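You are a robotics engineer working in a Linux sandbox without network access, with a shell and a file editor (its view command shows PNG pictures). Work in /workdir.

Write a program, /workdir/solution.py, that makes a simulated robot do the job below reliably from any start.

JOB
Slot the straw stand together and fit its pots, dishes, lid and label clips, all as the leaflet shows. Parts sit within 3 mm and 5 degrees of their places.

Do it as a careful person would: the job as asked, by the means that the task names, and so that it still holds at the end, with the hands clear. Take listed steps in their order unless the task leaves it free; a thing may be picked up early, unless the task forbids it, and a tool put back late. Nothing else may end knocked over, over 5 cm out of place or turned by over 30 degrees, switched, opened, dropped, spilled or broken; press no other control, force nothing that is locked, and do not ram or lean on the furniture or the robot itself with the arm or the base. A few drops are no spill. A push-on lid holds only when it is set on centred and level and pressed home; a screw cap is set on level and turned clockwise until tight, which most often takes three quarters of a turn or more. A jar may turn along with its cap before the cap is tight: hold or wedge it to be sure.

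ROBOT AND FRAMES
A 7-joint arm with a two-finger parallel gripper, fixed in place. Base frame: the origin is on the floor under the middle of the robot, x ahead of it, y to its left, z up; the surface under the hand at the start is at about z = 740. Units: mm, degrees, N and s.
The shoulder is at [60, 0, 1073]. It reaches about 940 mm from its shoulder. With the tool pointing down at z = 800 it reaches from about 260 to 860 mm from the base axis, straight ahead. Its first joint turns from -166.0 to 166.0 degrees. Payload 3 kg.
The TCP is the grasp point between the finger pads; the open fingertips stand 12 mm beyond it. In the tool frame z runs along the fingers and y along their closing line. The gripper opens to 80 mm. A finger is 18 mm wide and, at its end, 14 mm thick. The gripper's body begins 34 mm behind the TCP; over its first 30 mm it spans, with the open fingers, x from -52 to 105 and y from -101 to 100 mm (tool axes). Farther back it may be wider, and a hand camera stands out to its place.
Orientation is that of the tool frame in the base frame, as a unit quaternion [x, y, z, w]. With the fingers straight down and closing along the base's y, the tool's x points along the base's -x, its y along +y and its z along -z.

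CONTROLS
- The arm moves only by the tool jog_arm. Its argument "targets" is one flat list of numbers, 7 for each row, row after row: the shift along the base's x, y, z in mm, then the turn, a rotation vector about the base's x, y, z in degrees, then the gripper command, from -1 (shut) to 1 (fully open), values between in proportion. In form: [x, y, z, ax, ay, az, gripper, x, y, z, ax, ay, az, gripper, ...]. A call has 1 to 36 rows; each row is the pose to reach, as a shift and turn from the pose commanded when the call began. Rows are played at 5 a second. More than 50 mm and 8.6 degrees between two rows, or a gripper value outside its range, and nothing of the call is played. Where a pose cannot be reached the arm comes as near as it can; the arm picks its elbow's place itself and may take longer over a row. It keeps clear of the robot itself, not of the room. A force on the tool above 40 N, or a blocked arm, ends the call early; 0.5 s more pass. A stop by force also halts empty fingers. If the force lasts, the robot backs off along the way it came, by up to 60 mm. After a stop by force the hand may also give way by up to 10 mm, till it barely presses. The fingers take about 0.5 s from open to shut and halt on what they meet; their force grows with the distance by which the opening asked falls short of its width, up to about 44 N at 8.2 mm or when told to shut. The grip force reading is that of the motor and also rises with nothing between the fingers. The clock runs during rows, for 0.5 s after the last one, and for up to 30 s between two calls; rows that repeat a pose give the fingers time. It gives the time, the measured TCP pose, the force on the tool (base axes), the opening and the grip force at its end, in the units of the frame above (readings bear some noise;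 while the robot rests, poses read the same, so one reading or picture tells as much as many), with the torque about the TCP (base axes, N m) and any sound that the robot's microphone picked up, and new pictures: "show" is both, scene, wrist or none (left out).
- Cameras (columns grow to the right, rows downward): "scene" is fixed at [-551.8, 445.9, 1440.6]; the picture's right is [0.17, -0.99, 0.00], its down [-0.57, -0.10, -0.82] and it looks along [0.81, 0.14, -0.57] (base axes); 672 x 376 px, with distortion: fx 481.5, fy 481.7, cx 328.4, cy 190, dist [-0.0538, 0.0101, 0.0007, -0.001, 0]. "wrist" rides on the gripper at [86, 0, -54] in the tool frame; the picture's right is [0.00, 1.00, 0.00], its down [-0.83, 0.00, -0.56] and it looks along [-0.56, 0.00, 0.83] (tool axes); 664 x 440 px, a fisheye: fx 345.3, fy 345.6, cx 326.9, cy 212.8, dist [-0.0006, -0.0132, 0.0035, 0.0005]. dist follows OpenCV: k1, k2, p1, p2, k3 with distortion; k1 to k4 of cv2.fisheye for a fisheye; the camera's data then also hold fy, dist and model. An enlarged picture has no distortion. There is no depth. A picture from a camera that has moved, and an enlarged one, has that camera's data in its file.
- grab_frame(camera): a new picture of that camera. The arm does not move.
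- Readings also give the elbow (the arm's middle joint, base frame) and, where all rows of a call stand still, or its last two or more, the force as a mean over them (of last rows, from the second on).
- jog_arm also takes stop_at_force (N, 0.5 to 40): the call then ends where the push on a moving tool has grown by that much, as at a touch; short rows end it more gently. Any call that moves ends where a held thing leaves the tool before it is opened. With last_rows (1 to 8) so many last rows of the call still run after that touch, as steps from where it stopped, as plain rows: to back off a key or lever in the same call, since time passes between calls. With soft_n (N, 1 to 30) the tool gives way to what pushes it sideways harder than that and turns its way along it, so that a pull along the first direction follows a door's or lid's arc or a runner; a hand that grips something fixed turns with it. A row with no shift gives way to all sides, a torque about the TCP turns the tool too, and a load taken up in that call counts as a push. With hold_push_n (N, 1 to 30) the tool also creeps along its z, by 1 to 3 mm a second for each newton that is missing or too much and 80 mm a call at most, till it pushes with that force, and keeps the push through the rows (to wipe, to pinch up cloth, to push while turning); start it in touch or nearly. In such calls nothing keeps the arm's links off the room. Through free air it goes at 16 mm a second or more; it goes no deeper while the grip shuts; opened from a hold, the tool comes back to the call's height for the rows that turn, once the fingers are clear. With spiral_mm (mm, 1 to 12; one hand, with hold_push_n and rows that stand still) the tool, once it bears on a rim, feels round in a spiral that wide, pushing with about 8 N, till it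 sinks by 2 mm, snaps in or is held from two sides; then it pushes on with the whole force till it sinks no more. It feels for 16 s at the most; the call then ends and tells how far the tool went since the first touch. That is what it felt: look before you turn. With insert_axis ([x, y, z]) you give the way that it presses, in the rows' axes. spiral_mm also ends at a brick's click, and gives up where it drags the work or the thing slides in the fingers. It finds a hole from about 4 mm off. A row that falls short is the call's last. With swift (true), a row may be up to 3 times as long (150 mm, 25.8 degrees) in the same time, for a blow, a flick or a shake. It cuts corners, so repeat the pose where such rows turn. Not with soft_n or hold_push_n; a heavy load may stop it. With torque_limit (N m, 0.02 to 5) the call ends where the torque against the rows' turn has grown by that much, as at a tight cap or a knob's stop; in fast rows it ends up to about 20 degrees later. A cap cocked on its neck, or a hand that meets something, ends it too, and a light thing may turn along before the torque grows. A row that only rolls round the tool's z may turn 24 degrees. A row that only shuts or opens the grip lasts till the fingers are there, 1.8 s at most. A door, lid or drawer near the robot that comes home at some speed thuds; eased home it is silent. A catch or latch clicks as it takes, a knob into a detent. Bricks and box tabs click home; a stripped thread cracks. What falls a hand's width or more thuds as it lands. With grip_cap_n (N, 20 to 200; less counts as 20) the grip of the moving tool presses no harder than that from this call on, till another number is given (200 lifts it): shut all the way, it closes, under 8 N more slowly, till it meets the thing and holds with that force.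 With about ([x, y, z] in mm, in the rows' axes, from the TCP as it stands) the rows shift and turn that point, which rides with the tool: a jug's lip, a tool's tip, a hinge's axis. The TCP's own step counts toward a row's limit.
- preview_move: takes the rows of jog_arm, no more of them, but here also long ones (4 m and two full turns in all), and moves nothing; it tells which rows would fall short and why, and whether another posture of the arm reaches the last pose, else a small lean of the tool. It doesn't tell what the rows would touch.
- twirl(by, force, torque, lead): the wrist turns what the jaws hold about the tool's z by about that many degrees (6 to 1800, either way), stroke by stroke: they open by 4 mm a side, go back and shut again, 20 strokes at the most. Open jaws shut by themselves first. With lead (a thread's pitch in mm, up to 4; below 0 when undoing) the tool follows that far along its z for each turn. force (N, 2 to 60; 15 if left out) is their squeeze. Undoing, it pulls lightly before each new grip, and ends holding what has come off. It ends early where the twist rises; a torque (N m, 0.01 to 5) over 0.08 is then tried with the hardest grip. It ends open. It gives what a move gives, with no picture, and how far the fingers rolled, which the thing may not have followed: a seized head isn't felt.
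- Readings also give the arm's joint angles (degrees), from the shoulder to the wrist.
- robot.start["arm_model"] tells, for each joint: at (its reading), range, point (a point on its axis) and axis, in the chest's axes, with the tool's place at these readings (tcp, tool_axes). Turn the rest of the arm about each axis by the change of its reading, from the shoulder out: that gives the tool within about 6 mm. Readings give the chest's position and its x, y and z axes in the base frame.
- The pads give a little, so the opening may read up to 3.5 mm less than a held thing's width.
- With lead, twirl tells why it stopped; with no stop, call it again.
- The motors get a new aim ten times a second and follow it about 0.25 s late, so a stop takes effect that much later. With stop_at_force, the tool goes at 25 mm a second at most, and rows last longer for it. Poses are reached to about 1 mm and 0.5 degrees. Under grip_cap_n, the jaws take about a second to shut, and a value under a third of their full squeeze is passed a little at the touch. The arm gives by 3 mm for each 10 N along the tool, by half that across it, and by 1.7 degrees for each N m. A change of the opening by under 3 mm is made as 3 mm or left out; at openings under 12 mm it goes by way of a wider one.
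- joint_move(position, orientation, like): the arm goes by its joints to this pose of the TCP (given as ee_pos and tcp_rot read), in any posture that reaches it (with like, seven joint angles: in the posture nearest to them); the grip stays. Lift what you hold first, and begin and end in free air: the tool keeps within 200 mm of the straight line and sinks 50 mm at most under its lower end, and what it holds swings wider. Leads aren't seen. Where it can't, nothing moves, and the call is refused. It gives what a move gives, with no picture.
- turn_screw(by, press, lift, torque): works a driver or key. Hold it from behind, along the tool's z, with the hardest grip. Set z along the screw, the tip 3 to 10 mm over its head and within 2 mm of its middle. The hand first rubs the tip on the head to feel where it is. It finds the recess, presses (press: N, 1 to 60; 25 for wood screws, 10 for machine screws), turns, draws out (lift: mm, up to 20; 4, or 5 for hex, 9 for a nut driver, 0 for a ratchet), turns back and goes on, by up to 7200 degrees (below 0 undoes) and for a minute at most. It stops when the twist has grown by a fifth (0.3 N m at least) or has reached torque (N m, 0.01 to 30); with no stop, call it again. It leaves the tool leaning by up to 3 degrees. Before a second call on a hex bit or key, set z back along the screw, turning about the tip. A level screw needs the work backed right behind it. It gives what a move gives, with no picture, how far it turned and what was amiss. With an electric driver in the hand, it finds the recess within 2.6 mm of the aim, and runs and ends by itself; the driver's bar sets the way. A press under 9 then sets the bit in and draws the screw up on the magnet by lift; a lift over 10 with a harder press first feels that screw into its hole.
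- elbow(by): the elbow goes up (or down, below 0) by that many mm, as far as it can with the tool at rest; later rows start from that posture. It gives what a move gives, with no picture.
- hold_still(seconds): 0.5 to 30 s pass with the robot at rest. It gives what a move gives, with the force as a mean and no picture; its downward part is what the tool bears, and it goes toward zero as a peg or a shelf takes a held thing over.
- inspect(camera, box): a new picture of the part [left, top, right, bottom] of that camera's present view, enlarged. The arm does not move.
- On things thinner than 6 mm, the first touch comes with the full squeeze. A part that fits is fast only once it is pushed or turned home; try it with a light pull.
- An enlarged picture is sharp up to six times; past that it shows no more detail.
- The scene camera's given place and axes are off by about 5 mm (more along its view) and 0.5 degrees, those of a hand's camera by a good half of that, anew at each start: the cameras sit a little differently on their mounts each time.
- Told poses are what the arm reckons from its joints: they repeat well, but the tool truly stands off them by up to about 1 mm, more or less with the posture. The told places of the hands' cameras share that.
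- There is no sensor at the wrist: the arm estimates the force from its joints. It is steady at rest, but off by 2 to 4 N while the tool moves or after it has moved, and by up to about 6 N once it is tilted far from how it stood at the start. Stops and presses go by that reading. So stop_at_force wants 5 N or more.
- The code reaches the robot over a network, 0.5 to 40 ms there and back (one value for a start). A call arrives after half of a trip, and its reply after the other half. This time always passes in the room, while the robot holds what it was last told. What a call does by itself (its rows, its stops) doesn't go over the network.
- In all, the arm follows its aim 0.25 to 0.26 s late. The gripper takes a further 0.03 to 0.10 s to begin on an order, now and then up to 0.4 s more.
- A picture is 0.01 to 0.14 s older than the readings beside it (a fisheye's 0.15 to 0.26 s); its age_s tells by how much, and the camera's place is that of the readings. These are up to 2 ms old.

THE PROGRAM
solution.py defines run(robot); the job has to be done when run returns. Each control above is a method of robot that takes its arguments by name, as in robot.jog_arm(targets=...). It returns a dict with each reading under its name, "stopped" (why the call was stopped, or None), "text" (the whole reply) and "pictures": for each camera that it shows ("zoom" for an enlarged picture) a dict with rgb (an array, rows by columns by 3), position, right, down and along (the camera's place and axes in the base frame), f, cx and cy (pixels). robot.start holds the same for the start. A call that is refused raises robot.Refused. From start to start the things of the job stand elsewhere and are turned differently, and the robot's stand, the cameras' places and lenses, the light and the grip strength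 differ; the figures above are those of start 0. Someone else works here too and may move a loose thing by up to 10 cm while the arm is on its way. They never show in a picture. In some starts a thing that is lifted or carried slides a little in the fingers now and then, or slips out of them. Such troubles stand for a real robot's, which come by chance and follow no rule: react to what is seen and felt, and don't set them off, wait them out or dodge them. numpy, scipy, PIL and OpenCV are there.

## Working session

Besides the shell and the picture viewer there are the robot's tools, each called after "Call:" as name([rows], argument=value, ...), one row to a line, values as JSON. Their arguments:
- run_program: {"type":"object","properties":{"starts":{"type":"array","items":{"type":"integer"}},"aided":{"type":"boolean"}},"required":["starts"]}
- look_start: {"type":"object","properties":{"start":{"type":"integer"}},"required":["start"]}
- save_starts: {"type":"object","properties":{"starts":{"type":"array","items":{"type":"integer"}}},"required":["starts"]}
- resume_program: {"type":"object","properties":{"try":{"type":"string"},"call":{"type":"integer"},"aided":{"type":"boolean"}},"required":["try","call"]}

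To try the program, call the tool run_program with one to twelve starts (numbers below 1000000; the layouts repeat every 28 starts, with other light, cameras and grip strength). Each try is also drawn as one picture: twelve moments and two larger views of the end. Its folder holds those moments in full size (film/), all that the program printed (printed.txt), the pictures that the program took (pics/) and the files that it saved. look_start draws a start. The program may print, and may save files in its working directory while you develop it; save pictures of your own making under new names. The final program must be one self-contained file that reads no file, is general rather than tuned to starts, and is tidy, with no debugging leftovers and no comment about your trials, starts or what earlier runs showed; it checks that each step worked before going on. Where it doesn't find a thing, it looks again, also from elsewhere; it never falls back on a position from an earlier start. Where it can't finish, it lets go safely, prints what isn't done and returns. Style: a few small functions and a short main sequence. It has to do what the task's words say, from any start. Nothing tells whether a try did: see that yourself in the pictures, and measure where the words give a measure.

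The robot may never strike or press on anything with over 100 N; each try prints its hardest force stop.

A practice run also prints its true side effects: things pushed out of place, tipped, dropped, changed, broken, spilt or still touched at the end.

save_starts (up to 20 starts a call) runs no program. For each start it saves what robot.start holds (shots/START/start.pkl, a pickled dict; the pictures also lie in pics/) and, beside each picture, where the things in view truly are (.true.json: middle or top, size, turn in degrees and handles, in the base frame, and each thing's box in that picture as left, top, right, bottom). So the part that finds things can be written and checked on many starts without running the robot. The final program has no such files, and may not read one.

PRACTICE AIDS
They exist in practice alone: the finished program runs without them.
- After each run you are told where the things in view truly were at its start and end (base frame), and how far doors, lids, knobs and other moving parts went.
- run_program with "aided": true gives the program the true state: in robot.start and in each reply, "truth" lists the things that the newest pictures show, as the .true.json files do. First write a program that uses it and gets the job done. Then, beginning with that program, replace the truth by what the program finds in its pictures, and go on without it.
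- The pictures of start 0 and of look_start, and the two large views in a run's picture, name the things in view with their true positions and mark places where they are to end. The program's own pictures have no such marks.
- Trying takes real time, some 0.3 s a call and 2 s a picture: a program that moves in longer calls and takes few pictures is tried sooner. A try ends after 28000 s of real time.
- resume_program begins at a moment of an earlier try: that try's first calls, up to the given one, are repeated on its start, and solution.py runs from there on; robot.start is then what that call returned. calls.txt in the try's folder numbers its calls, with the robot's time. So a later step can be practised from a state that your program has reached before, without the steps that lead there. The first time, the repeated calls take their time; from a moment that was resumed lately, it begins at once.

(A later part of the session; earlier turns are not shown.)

```bash
cd /workdir; cat src/c_search.py src/d_arm.py src/e_plan.py
```

```text
# ---------------------------------------------------------------- searching for things

QUARTER_TURNS = nudge(np.c_[np.zeros((24, 3)), Rotation.create_group("O").as_rotvec(degrees=True)])


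@lru_cache(maxsize=None)
def sketch(shape, direction):
    """Eighty points of the outline as it is seen from about this direction."""
    edges = shape.seen_from(shape.middle + 350 * unit(np.array(direction) + 0.05))
    edges = edges[edges[:, 2].any(1)]
    return edges[np.linspace(0, len(edges) - 1, 80).astype(int)]


def unexplained(view, known, through):
    """Masks of the edges and of the areas that are not the known things'; their areas count by through."""
    edges, areas = np.ones((2, *view.rgb.shape[:2]), np.float32)
    for thing in known:
        placing = view.placing(thing)
        if view.shows(placing, thing.shape, -100):
            hull = cv2.convexHull(view.project(apply(placing, thing.shape.edges[:, 0])).astype(np.int32))
            lines = [hull]
            if through and thing.name != "leaflet":
                seen = visible_edges(view, thing, known)
                lines = list(view.project(apply(placing, seen[:, :1] + [[-1.5], [1.5]] * seen[:, 1:2])).astype(np.int32))
            cv2.fillPoly(edges, lines, 0)
            cv2.fillPoly(areas, [hull], through)
    return cv2.erode(edges, np.ones((5, 5))), areas


def evidence(views, colours, known, blurs, through=0.0):
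    """For each blur, a map of each view: new edges that border these colours (as doubled angles), and the colours."""
    levels = [{} for _ in blurs]
    for view in views:
        slopes = [cv2.Sobel(np.log(view.rgb + 20), cv2.CV_32F, *order) / 8 for order in ((1, 0), (0, 1))]
        doubled = ((slopes[0] + 1j * slopes[1]) ** 2).sum(2)
        alike = np.max([likeness(view.rgb, colour) for colour in colours], 0).astype(np.float32)
        edges, areas = unexplained(view, known, through)
        doubled *= cv2.dilate(alike, np.ones((5, 5))) * edges / (abs(doubled) + 0.03 ** 2)
        layers = np.dstack([doubled.real, doubled.imag, abs(doubled)]).astype(np.float32)
        for maps, blur in zip(levels, blurs):
            maps[view] = np.dstack([cv2.GaussianBlur(layers, (0, 0), blur), cv2.GaussianBlur(alike * areas, (0, 0), blur / 2)])
    return levels


def scores(shape, poses, maps):
    """How well the shape at each of the poses lies on the edges in the maps of the views."""
    total, count = np.zeros(len(poses)), np.zeros(len(poses))
    for view, image in maps.items():
        placings = inv(CAMERA.world(view)) @ poses
        chosen = np.flatnonzero(view.shows(placings, shape))
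        count[chosen] += 1
        for some in np.array_split(chosen, len(chosen) // 2000 + 1) if len(chosen) else ():
            placing = placings[some]
            eyes = np.round(4 * unit(inv(placing)[:, :3, 3] - shape.middle))
            directions, index = np.unique(eyes, axis=0, return_inverse=True)
            point, along, out = np.moveaxis(np.array([sketch(shape, tuple(d)) for d in directions])[index.ravel()], 2, 0)
            pixels, ahead, within = (view.project(apply(placing, p)) for p in (point, point + along, point - 3 * out))
            x, y = np.moveaxis(unit(ahead - pixels), 2, 0)
            found = sample(image, pixels)
            edge = found[..., 0] * (y * y - x * x) - found[..., 1] * 2 * x * y
            total[some] += edge.mean(1) * (0.3 + sample(image, within)[..., 3].mean(1))
    return total / (count + 0.3)


def climb(shape, poses, maps, pivot, spread, tries=40):
    """Improves each of the poses by ever smaller random steps about the pivot."""
    for size in 0.78 ** np.arange(8):
        steps = RANDOM.normal(size=(len(poses), tries, 6)) * spread * size * (np.arange(tries) > 0)[:, None]
        trials = poses[:, None] @ pivot @ nudge(steps * (RANDOM.random(steps.shape) < 0.7)) @ inv(pivot)
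        merit = scores(shape, trials.reshape(-1, 4, 4), maps).reshape(len(poses), -1)
        poses = trials[np.arange(len(poses)), merit.argmax(1)]
    return poses[np.argsort(-merit.max(1))]


def distinct(shape, poses, count):
    """The first poses that put the shape at different places."""
    kept = []
    while len(poses) and len(kept) < count:
        kept.append(poses[0])
        shift = norm(apply(poses, shape.corners[::4]) - apply(poses[0], shape.corners[::4]), axis=2)
        poses = poses[shift.mean(1) > 12]
    return np.array(kept)


def busiest(shape, spots, heights, maps):
    """The points, at these heights over the spots, round which the views agree on most new edges."""
    points = np.vstack([np.c_[spots, np.full(len(spots), TABLE_Z + height)] for height in heights])
    total, count = np.zeros(len(points)), np.zeros(len(points))
    for view, image in maps.items():
        pixels = view.project(apply(inv(CAMERA.world(view)), points))
        busy = cv2.GaussianBlur(image[..., 2] * (0.2 + image[..., 3]), (0, 0), shape.radius / 4)
        seen = view.clear(pixels, 10)
        total[seen] += np.sqrt(busy[tuple(pixels[seen, ::-1].astype(int).T)])
        count += seen
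    return points[np.argsort(-total / (count + 0.5))[:int(900 + (shape.radius / 3.5) ** 2)]]


def standing_pose(shape, colours, spots, yaws, views, known):
    """The likeliest pose of a shape that stands upright at one of the spots, and its score."""
    rough, fine = evidence(views, colours, known, (3.0, 1.2))
    middles = busiest(shape, spots, shape.middle[2:], rough)
    turns = [frame(yaw=yaw) @ frame(*-shape.middle) for yaw in np.arange(*yaws, np.clip(700 / shape.radius, 4, 14))]
    poses = (nudge(np.c_[middles, 0 * middles])[:, None] @ turns).reshape(-1, 4, 4)
    poses = distinct(shape, poses[np.argsort(-scores(shape, poses, rough))[:1500]], 16)
    poses = climb(shape, poses, fine, np.eye(4), (4, 4, 0, 0, 0, 250 / shape.radius))
    return poses[0], scores(shape, poses[:1], fine)[0]


def fallen_poses(shape, colour, spots, views, known, count=60000):
    """Likely poses of a shape that lies in any way, and on anything, at one of the spots."""
    levels = evidence(views, [colour], known, (6.0, 3.0, 1.2), through=0.4)
    middles = busiest(shape, spots, range(5, 160, 10), levels[0])
    middles = middles[(RANDOM.random(count) ** 2 * len(middles)).astype(int)]
    tilts = RANDOM.normal(size=(count, 6)) * (0, 0, 0, 1, 1, 0) * RANDOM.choice([0, 10, 40], (count, 1))
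    places = nudge(np.c_[middles, np.zeros((count, 2)), RANDOM.uniform(0, 360, count)])
    poses = places @ nudge(tilts) @ RANDOM.choice(QUARTER_TURNS, count) @ frame(*-shape.middle)
    poses[:, 2, 3] += np.maximum(TABLE_Z - apply(poses, shape.corners[::3])[..., 2].min(1), 0)
    poses = poses[np.argsort(-scores(shape, poses, levels[0]))[:4000]]
    for maps, kept, size, tries in zip(levels, (250, 60, 24), (10, 5, 2), (16, 30, 40)):
        spread = np.repeat([size, 70 * size / shape.radius], 3)
        poses = climb(shape, distinct(shape, poses, kept), maps, frame(*shape.middle), spread, tries)
    return distinct(shape, poses, 8)


def contrasts(views, place, start, end, outward):
    """How much the colour changes across each line from start to end, moved outward in steps, on the table's plane."""
    points = apply(place, (np.linspace(start, end, 40) + np.arange(80)[:, None, None] * outward).reshape(-1, 3))
    total, count = 0, 0
    for view in views:
        pixels = view.project(apply(inv(CAMERA.world(view)), points)).reshape(80, 40, 2)
        seen = view.clear(pixels, 20)[..., None] & (norm(pixels - view.centre, axis=2, keepdims=True) < 320)
        total += np.diff(np.log(sample(view.rgb, pixels) + 10), axis=0) * seen[1:] * seen[:-1]
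        count += seen[1:] * seen[:-1]
    return norm(np.median(total / np.maximum(count, 1), 1), axis=1)


def table_outline(views, points, bearing):
    """The table's corners, from the nearest long straight edges in front of and beside the points on it."""
    best = 0, None
    for yaw in bearing + np.arange(-45, 45):
        place = frame(z=TABLE_Z, yaw=yaw)
        (near, right, _), (far, left, _) = (end(apply(inv(place), points), 0) for end in (np.min, np.max))
        front = contrasts(views, place, (near, right, 0), (near, left, 0), (-4, 0, 0))
        best = max(best, (front.max(), place, (near - 4 * front.argmax(), far), (right, left)), key=lambda entry: entry[0])
    _, place, xs, ys = best
    sides = [contrasts(views, place, (xs[0], y, 0), (xs[0] + 350, y, 0), (0, step, 0)) for y, step in zip(ys, (-4, 4))]
    ys = [y + step * np.argmax(side > 0.1) for y, step, side in zip(ys, (-4, 4), sides)]
    return cv2.convexHull(apply(place, box(xs, ys, [0]))[:, :2].astype(np.float32))


# ---------------------------------------------------------------- the arm

SHOULDER = np.array([60.0, 0.0, 1073.0])
DOWN = frame(pitch=180)


def raised(pose, height):
    return frame(z=height) @ pose


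def to_polar(pose):
    """Radius, bearing and height of the tool, its turn from the bearing, and two angles of lean."""
    offset = pose[:3, 3] - SHOULDER
    _, _, sine, cosine = Rotation.from_matrix((pose @ DOWN)[:3, :3]).as_quat()
    yaw = np.degrees(2 * np.arctan2(sine, cosine))
    lean = difference(DOWN, frame(yaw=-yaw) @ pose)[3:5]
    return np.r_[norm(offset[:2]), heading(offset), pose[2, 3], (yaw - heading(offset) + 135) % 360 - 135, lean]


def from_polar(radius, bearing, height, turn, lean_x=0.0, lean_y=0.0):
    place = frame(*SHOULDER[:2], height, bearing) @ frame(radius, yaw=turn)
    return place @ nudge([0, 0, 0, lean_x, lean_y, 0]) @ DOWN


def wrist_of(pose):
    """Where the wrist is, seen from the shoulder; the arm stretches to 719 mm."""
    tool, outward = pose[:3, 2], unit((pose[:3, 3] - SHOULDER) * (1, 1, 0))
    return pose[:3, 3] - SHOULDER - 207 * tool - 88 * unit(outward - (outward @ tool) * tool)


def within_reach(pose):
    """Whether the arm gets the tool there with its elbow up and its wrist clear of its limits."""
    wrist, tool, outward = wrist_of(pose), pose[:3, 2], unit((pose[:3, 3] - SHOULDER) * (1, 1, 0))
    stretch = norm(wrist)
    forearm = np.arcsin(wrist[2] / stretch) - np.arccos(min((stretch ** 2 + 47500) / (786 * stretch), 1)) - 0.21
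    bend = np.degrees(forearm - np.arctan2(tool[2], tool @ outward))
    return 250 < stretch < 717 and bend > -15 and -100 < to_polar(pose)[3] < 190


def drawn_in(pose):
    """The pose, brought as much nearer as the arm's length asks."""
    excess = max(norm(wrist_of(pose)) - 717, 0)
    return frame(*-excess * unit((pose[:3, 3] - SHOULDER) * (1, 1, 0))) @ pose


def leg(start, end):
    """Poses on a way round the arm's base from one polar place to another, with a halt at the end."""
    change = end - start
    length = norm([change[0], change[2], np.radians(change[1]) * max(start[0], end[0])])
    turn = abs(change[1] + change[3]) + norm(change[4:])
    count = int(max(length / 40, turn / 7.5)) + 1
    return [drawn_in(from_polar(*(start + change * min(k / count, 1)))) for k in range(1, count + 2)]


def straight(start, goal, step):
    """Poses on the straight way from start to goal, with a halt at the end."""
    change, pivot = difference(start, goal), frame(*start[:3, 3])
    count = int(max(norm(change[:3]) / step, norm(change[3:]) / 5)) + 1
    return [pivot @ nudge(change * min(k / count, 1)) @ inv(pivot) @ start for k in range(1, count + 2)]


def wiggle(pose, radius):
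    """Poses on a small level circle round a pose."""
    return [pose] + [frame(radius * np.cos(angle), radius * np.sin(angle)) @ pose for angle in np.arange(0, 8, 0.8)] + [pose]


class Arm:
    """Moves the hand and takes pictures; HAND.pose follows it."""

    def __init__(self, robot):
        self.robot, self.opening, self.moved = robot, 80.0, False
        self.bias = np.eye(4)
        self.read(robot.start)
        self.wide = self.view(robot.start["pictures"]["wrist"])

    def read(self, reply):
        self.reply, self.gap = reply, reply["finger_gap"]
        self.told = frame(*reply["ee_pos"])
        self.told[:3, :3] = Rotation.from_quat(reply["tcp_rot"]).as_matrix()
        HAND.pose = self.told @ self.bias

    def view(self, picture):
        view = View(picture, self.gap)
        self.bias, HAND.pose = inv(self.told) @ view.hand, view.hand
        return view

    def look(self, points=None):
        """The wrist camera's whole picture, or an enlarged one of these points."""
        if self.moved:
            self.moved = False
            self.read(self.robot.hold_still(seconds=0.5))
        if points is None:
            return self.view(self.robot.grab_frame(camera="wrist")["pictures"]["wrist"])
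        size = np.array(self.wide.rgb.shape[1::-1]) * (1, 0.85)
        pixels = np.clip(self.wide.project(apply(inv(CAMERA.world()), points)), 0, size)
        half = np.clip(np.ptp(pixels, axis=0).max() / 2 + 25, 60, size[1] / 2)
        middle = np.clip((pixels.min(0) + pixels.max(0)) / 2, half, size - half)
        corners = [int(value) for value in (*(middle - half), *(middle + half))]
        return self.view(self.robot.inspect(camera="wrist", box=corners)["pictures"]["zoom"])

    def follow(self, poses, **options):
        """Moves through the poses; tells why the move was stopped, if it was."""
        self.moved = True
        for first in range(0, len(poses), 22):
            rows = [[*difference(HAND.pose, pose), self.opening / 40 - 1] for pose in poses[first:first + 22]]
            self.read(self.robot.jog_arm(targets=np.ravel(rows).tolist(), **options))
            if self.reply["stopped"]:
                return self.reply["stopped"]
        return None

    def move(self, poses, **options):
        """Moves through the poses, where nothing should be in the way."""
        stopped = self.follow(poses, **options)
        if stopped:
            raise Mishap(stopped)

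    def feel(self, poses, force):
        """Moves through the poses until something pushes back with this force."""
        stopped = self.follow(poses, stop_at_force=force)
        if stopped and "force" not in stopped:
            raise Mishap(stopped)

    def line(self, goal, step=25.0, **options):
        self.move(straight(HAND.pose, goal, step), **options)

    def lift(self, height):
        self.line(drawn_in(raised(HAND.pose, height)), 10)

    def travel(self, goal, floor):
        """Goes up till the tool is at floor or higher, across, and down to the goal."""
        stops = [to_polar(HAND.pose), to_polar(goal)]
        stops[1:1] = [np.r_[stop[:2], max(stop[2], floor), stop[3:]] for stop in stops]
        if abs(stops[0][1] - stops[-1][1]) > 12 or abs(stops[0][3] - stops[-1][3]) > 25:
            stops[2:2] = [np.r_[np.clip(stop[0], 480, 640), stop[1:4], np.clip(stop[4:], -20, 20)] for stop in stops[1:3]]
        self.move([pose for start, end in zip(stops, stops[1:]) if norm(end - start) > 0.5 for pose in leg(start, end)])

    def grip(self, opening):
        """Drives the fingers to this opening, on the spot."""
        self.opening = float(np.clip(opening, 0, 80))
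        if self.follow([HAND.pose] * 3):
            self.follow([HAND.pose] * 3)


# ---------------------------------------------------------------- the parts and how to hold them

# A grip's pose is the tool's in the part's frame. A squeeze below 0 spreads the fingers inside the part.
# The hand comes from above, or else along the normal; it ends by push mm deeper than its pose.
Grip = namedtuple("Grip", "cost pose width squeeze normal push", defaults=(12.0, None, 0.0))
Plan = namedtuple("Plan", "cost grip goal drop seat", defaults=(0, None))  # let go by drop above the goal
NO_PLAN = Plan(np.inf, None, None)
WRIST = Shape([box((-85, 85), (-85, 85), (-80, 80))], spacing=10.0)


def grips(spots, closing, width, squeeze=12.0, sides=(0, 180)):
    """Grips from above at the spots (x, y, z, cost) that lean about the closing line; side 180 has the camera at +x."""
    return [Grip(cost + (lean / 15) ** 2 / 2 + abs(lean) / 20, frame(x, y, z, closing + side, lean) @ DOWN, width, squeeze)
            for x, y, z, cost in spots for side in sides for lean in range(-50, 51, 5)]


def all_round(spots, closing, width, step=10):
    """Grips for a fallen part, from all round the closing line."""
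    turns = [frame(yaw=closing + side, pitch=lean) @ DOWN for side in (0, 180) for lean in range(0, 360, step)]
    return [Grip(12 + norm(spot[:2]) / 40, frame(*spot) @ turn, width) for spot in spots for turn in turns]


def pinches(spots, leans=range(-45, 46, 15), depths=((10, 0), (6, 0.5), (4.5, 2), (3, 4)), push=2.0):
    """Grips on the edges of a lying slab, at spots (x, from z, to z, cost); depths are the fingertips', with a cost."""
    found = []
    for (x, low, high, cost), (depth, shallow), askew in product(spots, depths, (0, 10, -10, 20, -20)):
        deeper, width = (high - low) * abs(np.sin(np.radians(askew))), (high - low) * np.cos(np.radians(askew))
        for face, side, lean in product((1, -1), (0, 180), leans) if depth + deeper < 19 else ():
            tip = frame(x, face * (4 - depth - deeper / 2), (low + high) / 2, roll=90 * face + askew)
            found.append(Grip(12 + cost + shallow + abs(askew) / 8 + abs(lean) / 60,
                              tip @ frame(yaw=side, pitch=lean) @ frame(9 * np.sign(lean), 0, -12),
                              width, 12.0, np.array([0, face, 0]), push))
    return found


def slot_pinches(x, low, high):
    """Pinches where the slab is too tall for the hand's span, with a finger's corner in a slot."""
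    return pinches([(x, low, high, 6)], (45, -45), [(1.4, 0)], 4.0)


def panel_grips():
    """The usual grips, which let the camera see the near end, and those for a fallen panel."""
    usual = (grips([(18, 0, 66, 0), (18, 0, 73, 1.5), (24, 0, 79, 2), (36, 0, 84, 3)], 0, 8, sides=[180])
             + grips([(12, 0, 66, 3), (12, 0, 73, 4.5), (-26, 0, 61, 5.5)], 0, 8, sides=[0]))
    spots = [(x, 0, z) for x, z in ((-54, 16), (-34, 42), (4, 62), (54, 84), (54, 50), (54, 12), (14, 12), (-24, 12))]
    return usual, all_round(spots, 0, 8, 15) + pinches([(-62.6, 0, 46, 1), (-13, 0, 76, 0)]) + slot_pinches(54, 0, 55)


def board_grips(height, slot):
    spots = [(x, 0, height - depth, (x - 40) / 10 + cost) for x in (40, 55, 70)
             for depth, cost in ((26, 0), (16, 1.5), (8, 3), (3, 4), (0, 5)) if depth < height / 2]
    usual = grips(spots, 0, 8, sides=[180]) + grips(np.array(spots) * (-1, 1, 1, 1), 0, 8, sides=[0])
    faces = all_round(box((-93, -70, -40, 40, 70, 93), [0], (4, 12, height - 12, height - 4)), 0, 8, 15)
    if height > 76:
        return usual, faces + slot_pinches(0, slot, height)
    return usual, faces + pinches([(x, 0, height, abs(x) / 40) for x in (-95, -60, -20, 20, 60, 95)])


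def tub_grips(width, height, wall=3):
    sides = [(x, side * (width - wall) / 2, height - 5, 3 + abs(x) / 10) for side in (1, -1) for x in (0, 18, -18)]
    ends = [(side * (37 - wall / 2), y, height + rise, cost) for side in (1, -1)
            for y, rise, cost in ((0, -5, 4), (3.5, 3.5, 6), (-3.5, 3.5, 6))]
    inside = [(0, 0, height + rise, cost) for rise, cost in ((-1, 0), (2, 0.5))]
    outside = [(x, 0, height - 10, 2 + abs(x) / 10) for x in (0, 18, -18)]
    lengthwise = [(0, y, height - 6, 8) for y in (0, 6, -6)]
    usual = (grips(inside, 90, 40, -9) + grips(outside, 0, width) + grips(lengthwise, 90, 74)
             + grips(sides, 0, wall) + grips(ends, 90, wall))
    levels, inset = (8, height - 8), width / 2 - 10
    rescues = all_round(box((-24, 0, 24), [0], levels), 0, width - 2) + all_round(box([0], (-inset, 0, inset), levels), 90, 73)
    return [grip._replace(normal=np.array([0, 0, 1])) for grip in usual], rescues


def lid_grips():
    usual = [grip for closing in range(0, 180, 30)
             for grip in grips([(0, 0, z, abs(closing - 90) / 60 + z / 2 - 13) for z in (26, 28)], closing, 17.4)]
    return usual, all_round(box((-26, 0, 26), [0], (3, 10, 17)), 0, 36) + all_round(box([0], (-14, 0, 14), (3, 10, 17)), 90, 73.6)


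def clip_grips():
    usual = grips([(x, 0, 28, abs(x) / 8) for x in (0, 16, -16)], 0, 14.6)
    return usual, all_round(box((-22, 0, 22), [0], (7, 27)), 0, 14.6) + all_round(box([0], (-10, 0, 10), (1, 17, 33)), 90, 61.4, 5)


def stance(shape, pitch, roll):
    """The pose of a shape that is turned like this and set down at the origin."""
    turn = frame(pitch=pitch, roll=roll)
    return frame(*-rotate(turn, shape.middle)[:2], -rotate(turn, shape.corners)[:, 2].min()) @ turn


class Part(Thing):
    """A part of the stand. Its seat is its place on the base, into which it slides by entry mm.

    Its stances are the ways to set it down: upright first, then each a new grip away from the one before."""

    def __init__(self, name, shape, colour, ways, stances, seat, entry, press=0.0):
        super().__init__(name, shape, colour)
        self.grips, self.rescues = (list(some) for some in ways)
        self.stances = [[stance(shape, *turn) for turn in turns] for turns in [[(0, 0)], *stances]]
        self.seat, self.entry, self.press, self.source = seat, entry, press, None
        self.seats = [seat] + [seat @ frame(yaw=180)] * (name != "panel")
        self.drops = (0, 20, 26) if name == "medium board" else (0,)

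    def distrust(self, failed):
        """Makes the grips that are like a failed one dearer."""
        for some in self.grips, self.rescues:
            some[:] = [grip._replace(cost=grip.cost + 4 * (abs(grip.pose - failed.pose) < (0.2, 0.2, 0.2, 10)).all())
                       for grip in some]


def make_parts():
    """The parts in the leaflet's order. On the base, x is to the right and y to the back."""
    on_end, flat = [(90, 0), (-90, 0)], [(0, 90), (0, -90)]
    panel = "panel", panel_shape(), "brown", panel_grips(), [on_end[:1], flat]
    pot, dish = tub_shape(52, 100, 7.8, 1.2), tub_shape(36, 46, 5.5, 0.6)
    boards = (("tall", 120, 45.5, 54, 90), ("medium", 66, 33.5, -8, 66), ("low", 36, 18.5, -54, 36))
    sides = (("green", -42), ("yellow", 42))
    lid_stances = [(0, 35), (0, -35), (50, 0), (-50, 0)], [(0, 119), (0, -119)]
    return ([Part(*panel, frame(x, 0, 8, 90), 10) for x in (0, -84, 84)]
            + [Part(f"{size} board", board_shape(height, slot), "wood", board_grips(height, slot), [on_end, flat],
                    frame(0, y, 18), entry) for size, height, slot, y, entry in boards]
            + [Part(f"{colour} pot", pot, colour, tub_grips(52, 100), [flat + on_end], frame(x, 23, 18), 120) for colour, x in sides]
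            + [Part("dish", dish, "white", tub_grips(36, 46), [flat + on_end], frame(x, -31, 18), 66) for _, x in sides]
            + [Part("lid", lid_shape(), "brown", lid_grips(), lid_stances, frame(-42, -31, 56), 28, press=20)]
            + [Part(f"{colour} clip", clip_shape(), colour, clip_grips(), [flat], frame(x, 54, 126), 12, press=15)
               for colour, x in sides])


def opening_for(grip):
    return min(grip.width + grip.squeeze, 80)


def backed_off(grip, pose, distance):
    """The tool at this distance along its way to or from a part at this pose."""
    tool = pose @ grip.pose
    way = unit((0, 0, 1) - tool[2, 1] * tool[:3, 1]) if grip.normal is None else rotate(pose, grip.normal)
    return frame(*distance * way) @ tool


def clearance(shape, pose, others):
    """How far a shape at this pose stays from the table and the other (shape, pose) pairs, up to 10 mm."""
    points, middle = apply(pose, shape.edges[:, 0]), apply(pose, shape.middle[None])
    least = min(apply(pose, shape.corners)[:, 2].min() - TABLE_Z, 10)
    for other, place in others:
        if least > -2 and norm(apply(place, other.middle[None]) - middle) < shape.radius + other.radius + 10:
            local = apply(inv(place), points)
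            near = ((local > other.corners.min(0) - 10) & (local < other.corners.max(0) + 10)).all(1)
            if near.any():
                back = apply(inv(pose) @ place, other.edges[:, 0])
                least = min(least, other.distance(local[near]).min(), shape.distance(back).min())
    return least


def hand_cost(part, grip, pose, others, rise=25):
    """The cost of having the open hand round the part at this pose; infinite where it can't be."""
    tool = pose @ grip.pose
    lean = np.degrees(np.arccos(np.clip(-tool[2, 2], -1, 1)))
    if lean > 72 or not (within_reach(tool) and within_reach(raised(tool, rise))):
        return np.inf
    hand, near = hand_shape(round(opening_for(grip)), True), [(part.shape, pose)] + others
    room = clearance(hand, tool, near)
    for back, up in ((15, 0), (35, 0), (35, 30), (35, 60)) if pose[2, 2] < 0.99 else ():
        room = min(room, clearance(hand, raised(backed_off(grip, pose, back), up), near)) if room > 1.8 else room
    if room > 1.8 and grip.squeeze < 0:
        room = min(room, clearance(hand_shape(grip.width + 2), tool, others) + 1)
    if room <= 1.8 or clearance(WRIST, frame(*SHOULDER + wrist_of(tool), to_polar(tool)[1]), others) < 0:
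        return np.inf
    return max(4.5 - room, 0) / 2 + max(norm(wrist_of(tool)) - 700, 0) / 5 + max(lean - 45, 0) / 6


def plan_move(part, choice, start, goals, others, drops=(0,)):
    """The best of a choice of grips to take the part from start to one of the goals, or NO_PLAN."""
    best = NO_PLAN
    for grip in sorted(choice, key=lambda grip: grip.cost):
        if grip.cost >= best.cost:
            break
        upright_enough = [goal for goal in goals if goal[2, :3] @ grip.pose[:3, 2] < -0.3]
        cost = grip.cost + hand_cost(part, grip, start, others) if upright_enough else np.inf
        for drop, goal in product(drops, upright_enough):
            if cost + drop / 5 < best.cost:
                total = cost + drop / 5 + hand_cost(part, grip, raised(goal, drop), others, part.entry + 8)
                if total < best.cost:
                    best = Plan(total, grip, goal, drop)
    return best
```

```bash
cd /workdir; cat src/f_bench.py
```

```text
# ---------------------------------------------------------------- keeping track of the things

ON_TABLE = (np.eye(4), (5, 5, 0.3, 0.05, 0.05, 5))
# How far a thing may be off its believed pose, as a rule and at the most:
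STANDING = (2, 2, 0.3, 0.05, 0.05, 2), (5, 5, 0.1, 0.01, 0.01, 3)
HELD = (1, 0.4, 1, 0.5, 1, 0.5), (5, 0.7, 5, 0.5, 6, 0.5)
SEATED = (1.5, 1.5, 2, 1.5, 1.5, 1), (2, 2, 8, 2, 3, 1)
FOUND = 0.3  # the least score of a search that counts
SEEN, SURE = 0.55, 0.75  # the least share of its outline that shows a thing: where it is expected, and elsewhere


def outline(*things):
    return np.vstack([apply(thing.world(), thing.shape.corners) for thing in things])


def middle_of(thing):
    return apply(thing.world(), thing.shape.middle[None])[0]


def level(thing):
    """A level frame at the thing's middle, in the thing's own frame."""
    return inv(thing.world()) @ frame(*middle_of(thing))


def spots_round(middle, radius, step=10):
    grid = np.mgrid[-radius:radius:step, -radius:radius:step].reshape(2, -1).T
    return middle[:2] + grid[norm(grid, axis=1) < radius]


class Bench:
    """The arm, and what is known of the things on the table."""

    def __init__(self, robot):
        self.arm, self.parts, self.things = Arm(robot), make_parts(), []
        self.grip = self.site = self.table = None
        self.base = Thing("base", base_shape(), "wood")
        self.leaflet = Thing("leaflet", leaflet_shape(), "white")
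        self.rests = [Thing(f"{kind} rest", rest_shape(), "black") for kind in ("panel", "board")]
        for k, part in enumerate(self.parts[:6]):
            part.parent, part.pose = self.rests[k // 3], frame(0, 52 - 52 * (k % 3), 8)
        scene = robot.start["pictures"]["scene"]
        eye, along = np.array(scene["position"]), np.array(scene["along"])
        self.bearing = heading(eye + along * (TABLE_Z - eye[2]) / along[2] - SHOULDER)

    def group(self, thing):
        return [thing] + [part for part in self.parts if part.parent is thing]

    def others(self, *things):
        return [(other.shape, other.world()) for other in self.things if other not in things]

    def inland(self, spots):
        """How far the spots are from the table's edge."""
        return np.array([cv2.pointPolygonTest(self.table, spot, True) for spot in spots])

    @contextmanager
    def foreseen(self, part, base_pose=None):
        """For planning: the table as it will be when it is this part's turn."""
        earlier = self.parts[:self.parts.index(part)]
        before = [(thing, thing.pose, thing.parent) for thing in [self.base] + earlier]
        self.base.pose = self.base.pose if base_pose is None else base_pose
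        for other in earlier:
            other.pose, other.parent = other.seat, self.base
        yield
        for thing, pose, parent in before:
            thing.pose, thing.parent = pose, parent

    def held(self):
        return [part for part in self.parts if part.parent is HAND]

    def holds(self):
        """Whether the fingers stand as they do on the gripped part."""
        return abs(self.arm.gap - self.grip.width) < min(4.5, 0.7 * self.grip.width)

    def floor(self, goal):
        """The tool's height from which on the hand and its load pass over everything."""
        top = outline(*(thing for thing in self.things if thing not in self.held() + [self.leaflet]))[:, 2].max()
        load = np.vstack([hand_shape(80, True).corners] + [apply(part.pose, part.shape.corners) for part in self.held()])
        return max(top, TABLE_Z + 100) + 25 - min(rotate(pose, load)[:, 2].min() for pose in (HAND.pose, goal, DOWN))

    def travel(self, goal):
        self.arm.travel(goal, self.floor(goal))

    def sweep(self, radius, shift):
        """Pictures of the whole table, and spots all over it."""
        views = []
        for bearing in self.bearing + shift + np.arange(-48, 49, 16):
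            self.arm.travel(from_polar(radius, bearing, 1110, 90, -12, 24), 1050)
            views.append(self.arm.look())
        spots = spots_round(SHOULDER, 1150)
        offsets = spots - SHOULDER[:2]
        return views, spots[(norm(offsets, axis=1) > 300) & (abs(heading(offsets.T) - self.bearing) < 62)]

    def search(self, thing, views, spots, least=FOUND):
        """Looks for an upright thing together with what stands on it; tells whether it was found."""
        group = self.group(thing)
        shown = [member for member in group if member not in self.rests] or group
        shape = merged(*((t.shape, tuple((np.eye(4) if t is thing else t.pose).ravel())) for t in shown))
        known = [other for other in self.things if other not in group]
        reach, yaws = (1150, self.bearing + np.array([-50, 50])) if thing is self.leaflet else (960, (0, 360))
        spots = spots[norm(spots - SHOULDER[:2], axis=1) < reach]
        pose, merit = standing_pose(shape, {member.colour for member in shown}, spots, yaws, views, known)
        log("search", thing.name, np.round([merit], 2), to_polar(pose)[:3].round(), round(heading(pose[:, 0]) - self.bearing))  #DBG
        if merit < least:
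            return False
        thing.pose, thing.parent, self.things = pose, None, known + group
        return True

    def find(self, things, views, spots):
        """Finds each of the things, from elsewhere where these views don't show it."""
        for thing in things:
            places = [(540, -3), (660, 13)]
            while not self.search(thing, views, spots, least=0.15 if thing is self.leaflet else FOUND):
                if not places:
                    raise Mishap(f"the {thing.name} is not to be seen")
                views, spots = self.sweep(*places.pop())

    def calibrate(self):
        """Finds how the camera sits on the hand, from pictures of the base from all sides."""
        radius, bearing = to_polar(self.base.world())[:2]
        views = []
        for height, turn in ((1000, 180), (900, 180), (900, 90), (900, 0), (900, -90)):
            self.travel(from_polar(min(radius, 760), bearing, height, turn))
            views.append(self.arm.look(outline(self.base)))
        freedom = {self.base: ON_TABLE, CAMERA: (np.eye(4), (3, 3, 3, 0.4, 0.4, 0.4))}
        share = fit([self.base], freedom, views, self.things, (8, 6, 5, 4, 3, 2, 1.2, 0.8, 0.5, 0.4, 0.4))
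        note("calibrated", share, difference(LENS, CAMERA.pose), views[2], [self.base], self)  #DBG
        return share > 0.7

    def survey(self):
        """Finds all things, and calibrates the camera on the way."""
        for radius, shift in ((600, 5), (560, 13), (640, -3)):
            CAMERA.pose, self.things = LENS, []
            views, spots = self.sweep(radius, shift)
            View.cast = chroma(np.median(np.vstack([view.rgb[20:280, 200:460] for view in views]), (0, 1)))
            self.find([*self.rests[::-1], self.base], views, spots)
            if self.calibrate():
                self.find([*self.rests, *self.parts[6:8], *self.parts[10:], self.leaflet, *self.parts[8:10]], views, spots)
                self.table = table_outline(views, outline(*self.things), self.bearing)
                return
        raise Mishap("the base is not to be seen clearly")

    def look_at(self, point, radius, turn):
        """Brings the camera over what lies within radius of the point, with the hand at this turn."""
        tool = from_polar(*to_polar(frame(*point))[:3], turn)
        slant = rotate(tool, np.array([-0.4, 0, 0.92]))
        pose = frame(*point - (tool @ LENS)[:3, 3]) @ tool
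        distance = max(2.5 * radius, 170, (pose[2, 3] - self.floor(tool)) / slant[2])
        if not self.held():
            self.arm.opening = 80
        self.travel(frame(*-distance * slant) @ pose)

    def circle(self, point, radius, points=None):
        """Pictures from four sides: whole ones, or enlarged ones of the points."""
        turns, views = [-90, 0, 90, 180], []
        for turn in turns if to_polar(HAND.pose)[3] < 45 else turns[::-1]:
            self.look_at(point, radius, turn)
            views.append(self.arm.look(points))
        return views

    def settle(self, thing, views):
        """Roughly fits a thing that lies on the table, with what it carries."""
        return fit(self.group(thing), {thing: (level(thing), (5, 5, 0.1, 0.05, 0.05, 5))}, views, self.things, (5, 3, 2, 1.2))

    def refresh(self, view):
        """Follows up the things in view, in case one has been moved."""
        for thing in [t for t in self.things if not t.parent and t is not self.leaflet]:
            if view.shows(view.placing(thing), thing.shape, 30) and len(visible_edges(view, thing, self.things)) > 40:
                before = thing.pose
                share = self.settle(thing, [view])
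                log("refresh", thing.name, round(share, 2), difference(before, thing.pose)[[0, 1, 5]])  #DBG
                if share < SEEN:
                    found = self.search(thing, [view], spots_round(before[:3, 3], 130))
                    if not found or self.settle(thing, [view]) < max(share + 0.15, SEEN):
                        thing.pose = before
                    log("refreshed", thing.name, difference(before, thing.pose)[[0, 1, 5]])  #DBG

    def likeliest(self, part, poses, views):
        """Gives the part that one of the poses, each fitted anew, that the views bear out best; tells its share."""
        best, middle = (-np.inf, 0.0, poses[0]), frame(*part.shape.middle)
        for part.pose in poses:
            with suppress(Lost):
                share = fit([part], {part: (middle, (5, 5, 5, 5, 5, 5))}, views, self.things, (4, 2.5, 1.5, 1, 0.6, 0.4))
                apart = min(norm(middle_of(part) - middle_of(other)) for other in self.things) > 5
                if apart and outline(part)[:, 2].min() > TABLE_Z - 6:
                    best = max(best, (support(part, views, self.things), share, part.pose), key=lambda entry: entry[0])
                    log("pose", round(share, 2), round(support(part, views, self.things)), middle_of(part).round(), round(part.pose[2, 2], 2))  #DBG
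        _, share, part.pose = best
        return share

    def hunt(self, thing, wide):
        """Finds a thing again, however it lies: near where it was, or on the whole table."""
        near = np.r_[middle_of(thing)[:2], TABLE_Z + 30]
        views, spots = self.circle(near, 130), spots_round(near, 280)
        if thing in self.parts:
            thing.attach(None)
            self.things = [other for other in self.things if other is not thing]
        self.refresh(views[0])
        if wide:
            more, spots = self.sweep(600, RANDOM.uniform(-3, 13))
            views, spots = views + more, spots[self.inland(spots) > -20]
        if not (self.locate(thing, views, spots) if thing in self.parts else self.search(thing, views, spots)):
            raise Lost(thing, f"the {thing.name} is not to be seen")

    def locate(self, part, views, spots):
        """Looks for a fallen part in the views and makes sure of it from close by; tells whether it was found."""
        before, middle = part.pose, frame(*part.shape.middle)
        guesses = [before, self.base.pose @ part.seat] + [part.source] * (part.source is not None)
        self.likeliest(part, [*fallen_poses(part.shape, part.colour, spots, views, self.things), *guesses], views)
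        close = self.circle(middle_of(part), part.shape.radius, outline(part))
        flips = [frame(), frame(yaw=180), frame(pitch=180), frame(roll=180)]
        share = self.likeliest(part, [part.pose @ middle @ flip @ inv(middle) for flip in flips], close)
        note("located", share, np.r_[middle_of(part), np.degrees(np.arccos(part.pose[2, 2]))], close[-1], [part], self)  #DBG
        if share < SURE:
            part.pose = before
            return False
        self.things.append(part)
        return True

    def measure(self, part):
        """Measures from close by where a loose part stands."""
        view, before = self.arm.look(outline(part)), part.pose
        share = refit_loose(part, level(part), STANDING, view, self.things)
        note("measured", share, difference(before, part.pose), view, [part], self)  #DBG
        if share < SEEN:
            part.pose = before
            raise Mishap("it is not where it was")

    def find_stand(self, views, without=None):
        """Measures where the stand is."""
        before = self.base.pose
        self.base.pose = frame(*before[:2, 3], TABLE_Z, heading(before[:, 0]))
        shown = [member for member in self.group(self.base) if member is not without]
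        share = refit(shown, self.base, np.eye(4), STANDING, views, self.things)
        note("stand", share, difference(before, self.base.pose)[[0, 1, 2, 5]], views[-1], self.group(self.base), self)  #DBG
        if share < SEEN:
            self.base.pose = before
            raise Lost(self.base, "the stand is not where it was")

    def sight(self, part, *others):
        """Measures how the part sits in the hand, in a picture that also shows the others."""
        view, before = self.arm.look(outline(part, *others)), part.pose
        if not self.holds():
            raise Mishap("it has slipped out")
        share = refit_loose(part, inv(part.pose), HELD, view, self.things)
        note("in hand", share, difference(before, part.pose), view, [part], self)  #DBG
        if share < 0.4:
            raise Mishap("it does not sit in the hand as it did")
        return view

    def is_home(self, part):
        """Whether the part, as it was last measured, sits in its seat."""
        middle = frame(*part.shape.middle)
        offs = [difference(self.base.pose @ seat @ middle, part.world() @ middle) for seat in part.seats]
        return any(norm(off[:2]) < 3.5 and abs(off[2]) < 2.4 and norm(off[3:]) < 4 for off in offs)

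    def check(self, part):
        """Makes sure that a part is home: in one picture, or else together with one from the other side."""
        turns = [to_polar(self.base.pose @ frame(yaw=yaw) @ DOWN)[3] for yaw in (55, 125)]
        part.attach(self.base)
        seat, views = min(part.seats, key=lambda seat: norm(difference(seat, part.pose))), []
        for turn in sorted(np.clip(turns, -100, 190), key=lambda turn: abs(turn - 45)):
            part.pose = seat
            self.look_at(middle_of(part), part.shape.radius, turn)
            views.append(self.arm.look(outline(part, self.base)))
            self.find_stand(views, part)
            share = refit([part], part, np.eye(4), SEATED, views, self.things)
            note("checked", share, difference(seat @ frame(*part.shape.middle), part.pose @ frame(*part.shape.middle)), views[-1], [part], self)  #DBG
            if share > SEEN and self.is_home(part):
                part.pose = seat
                return
        raise Mishap("it is not home")
```

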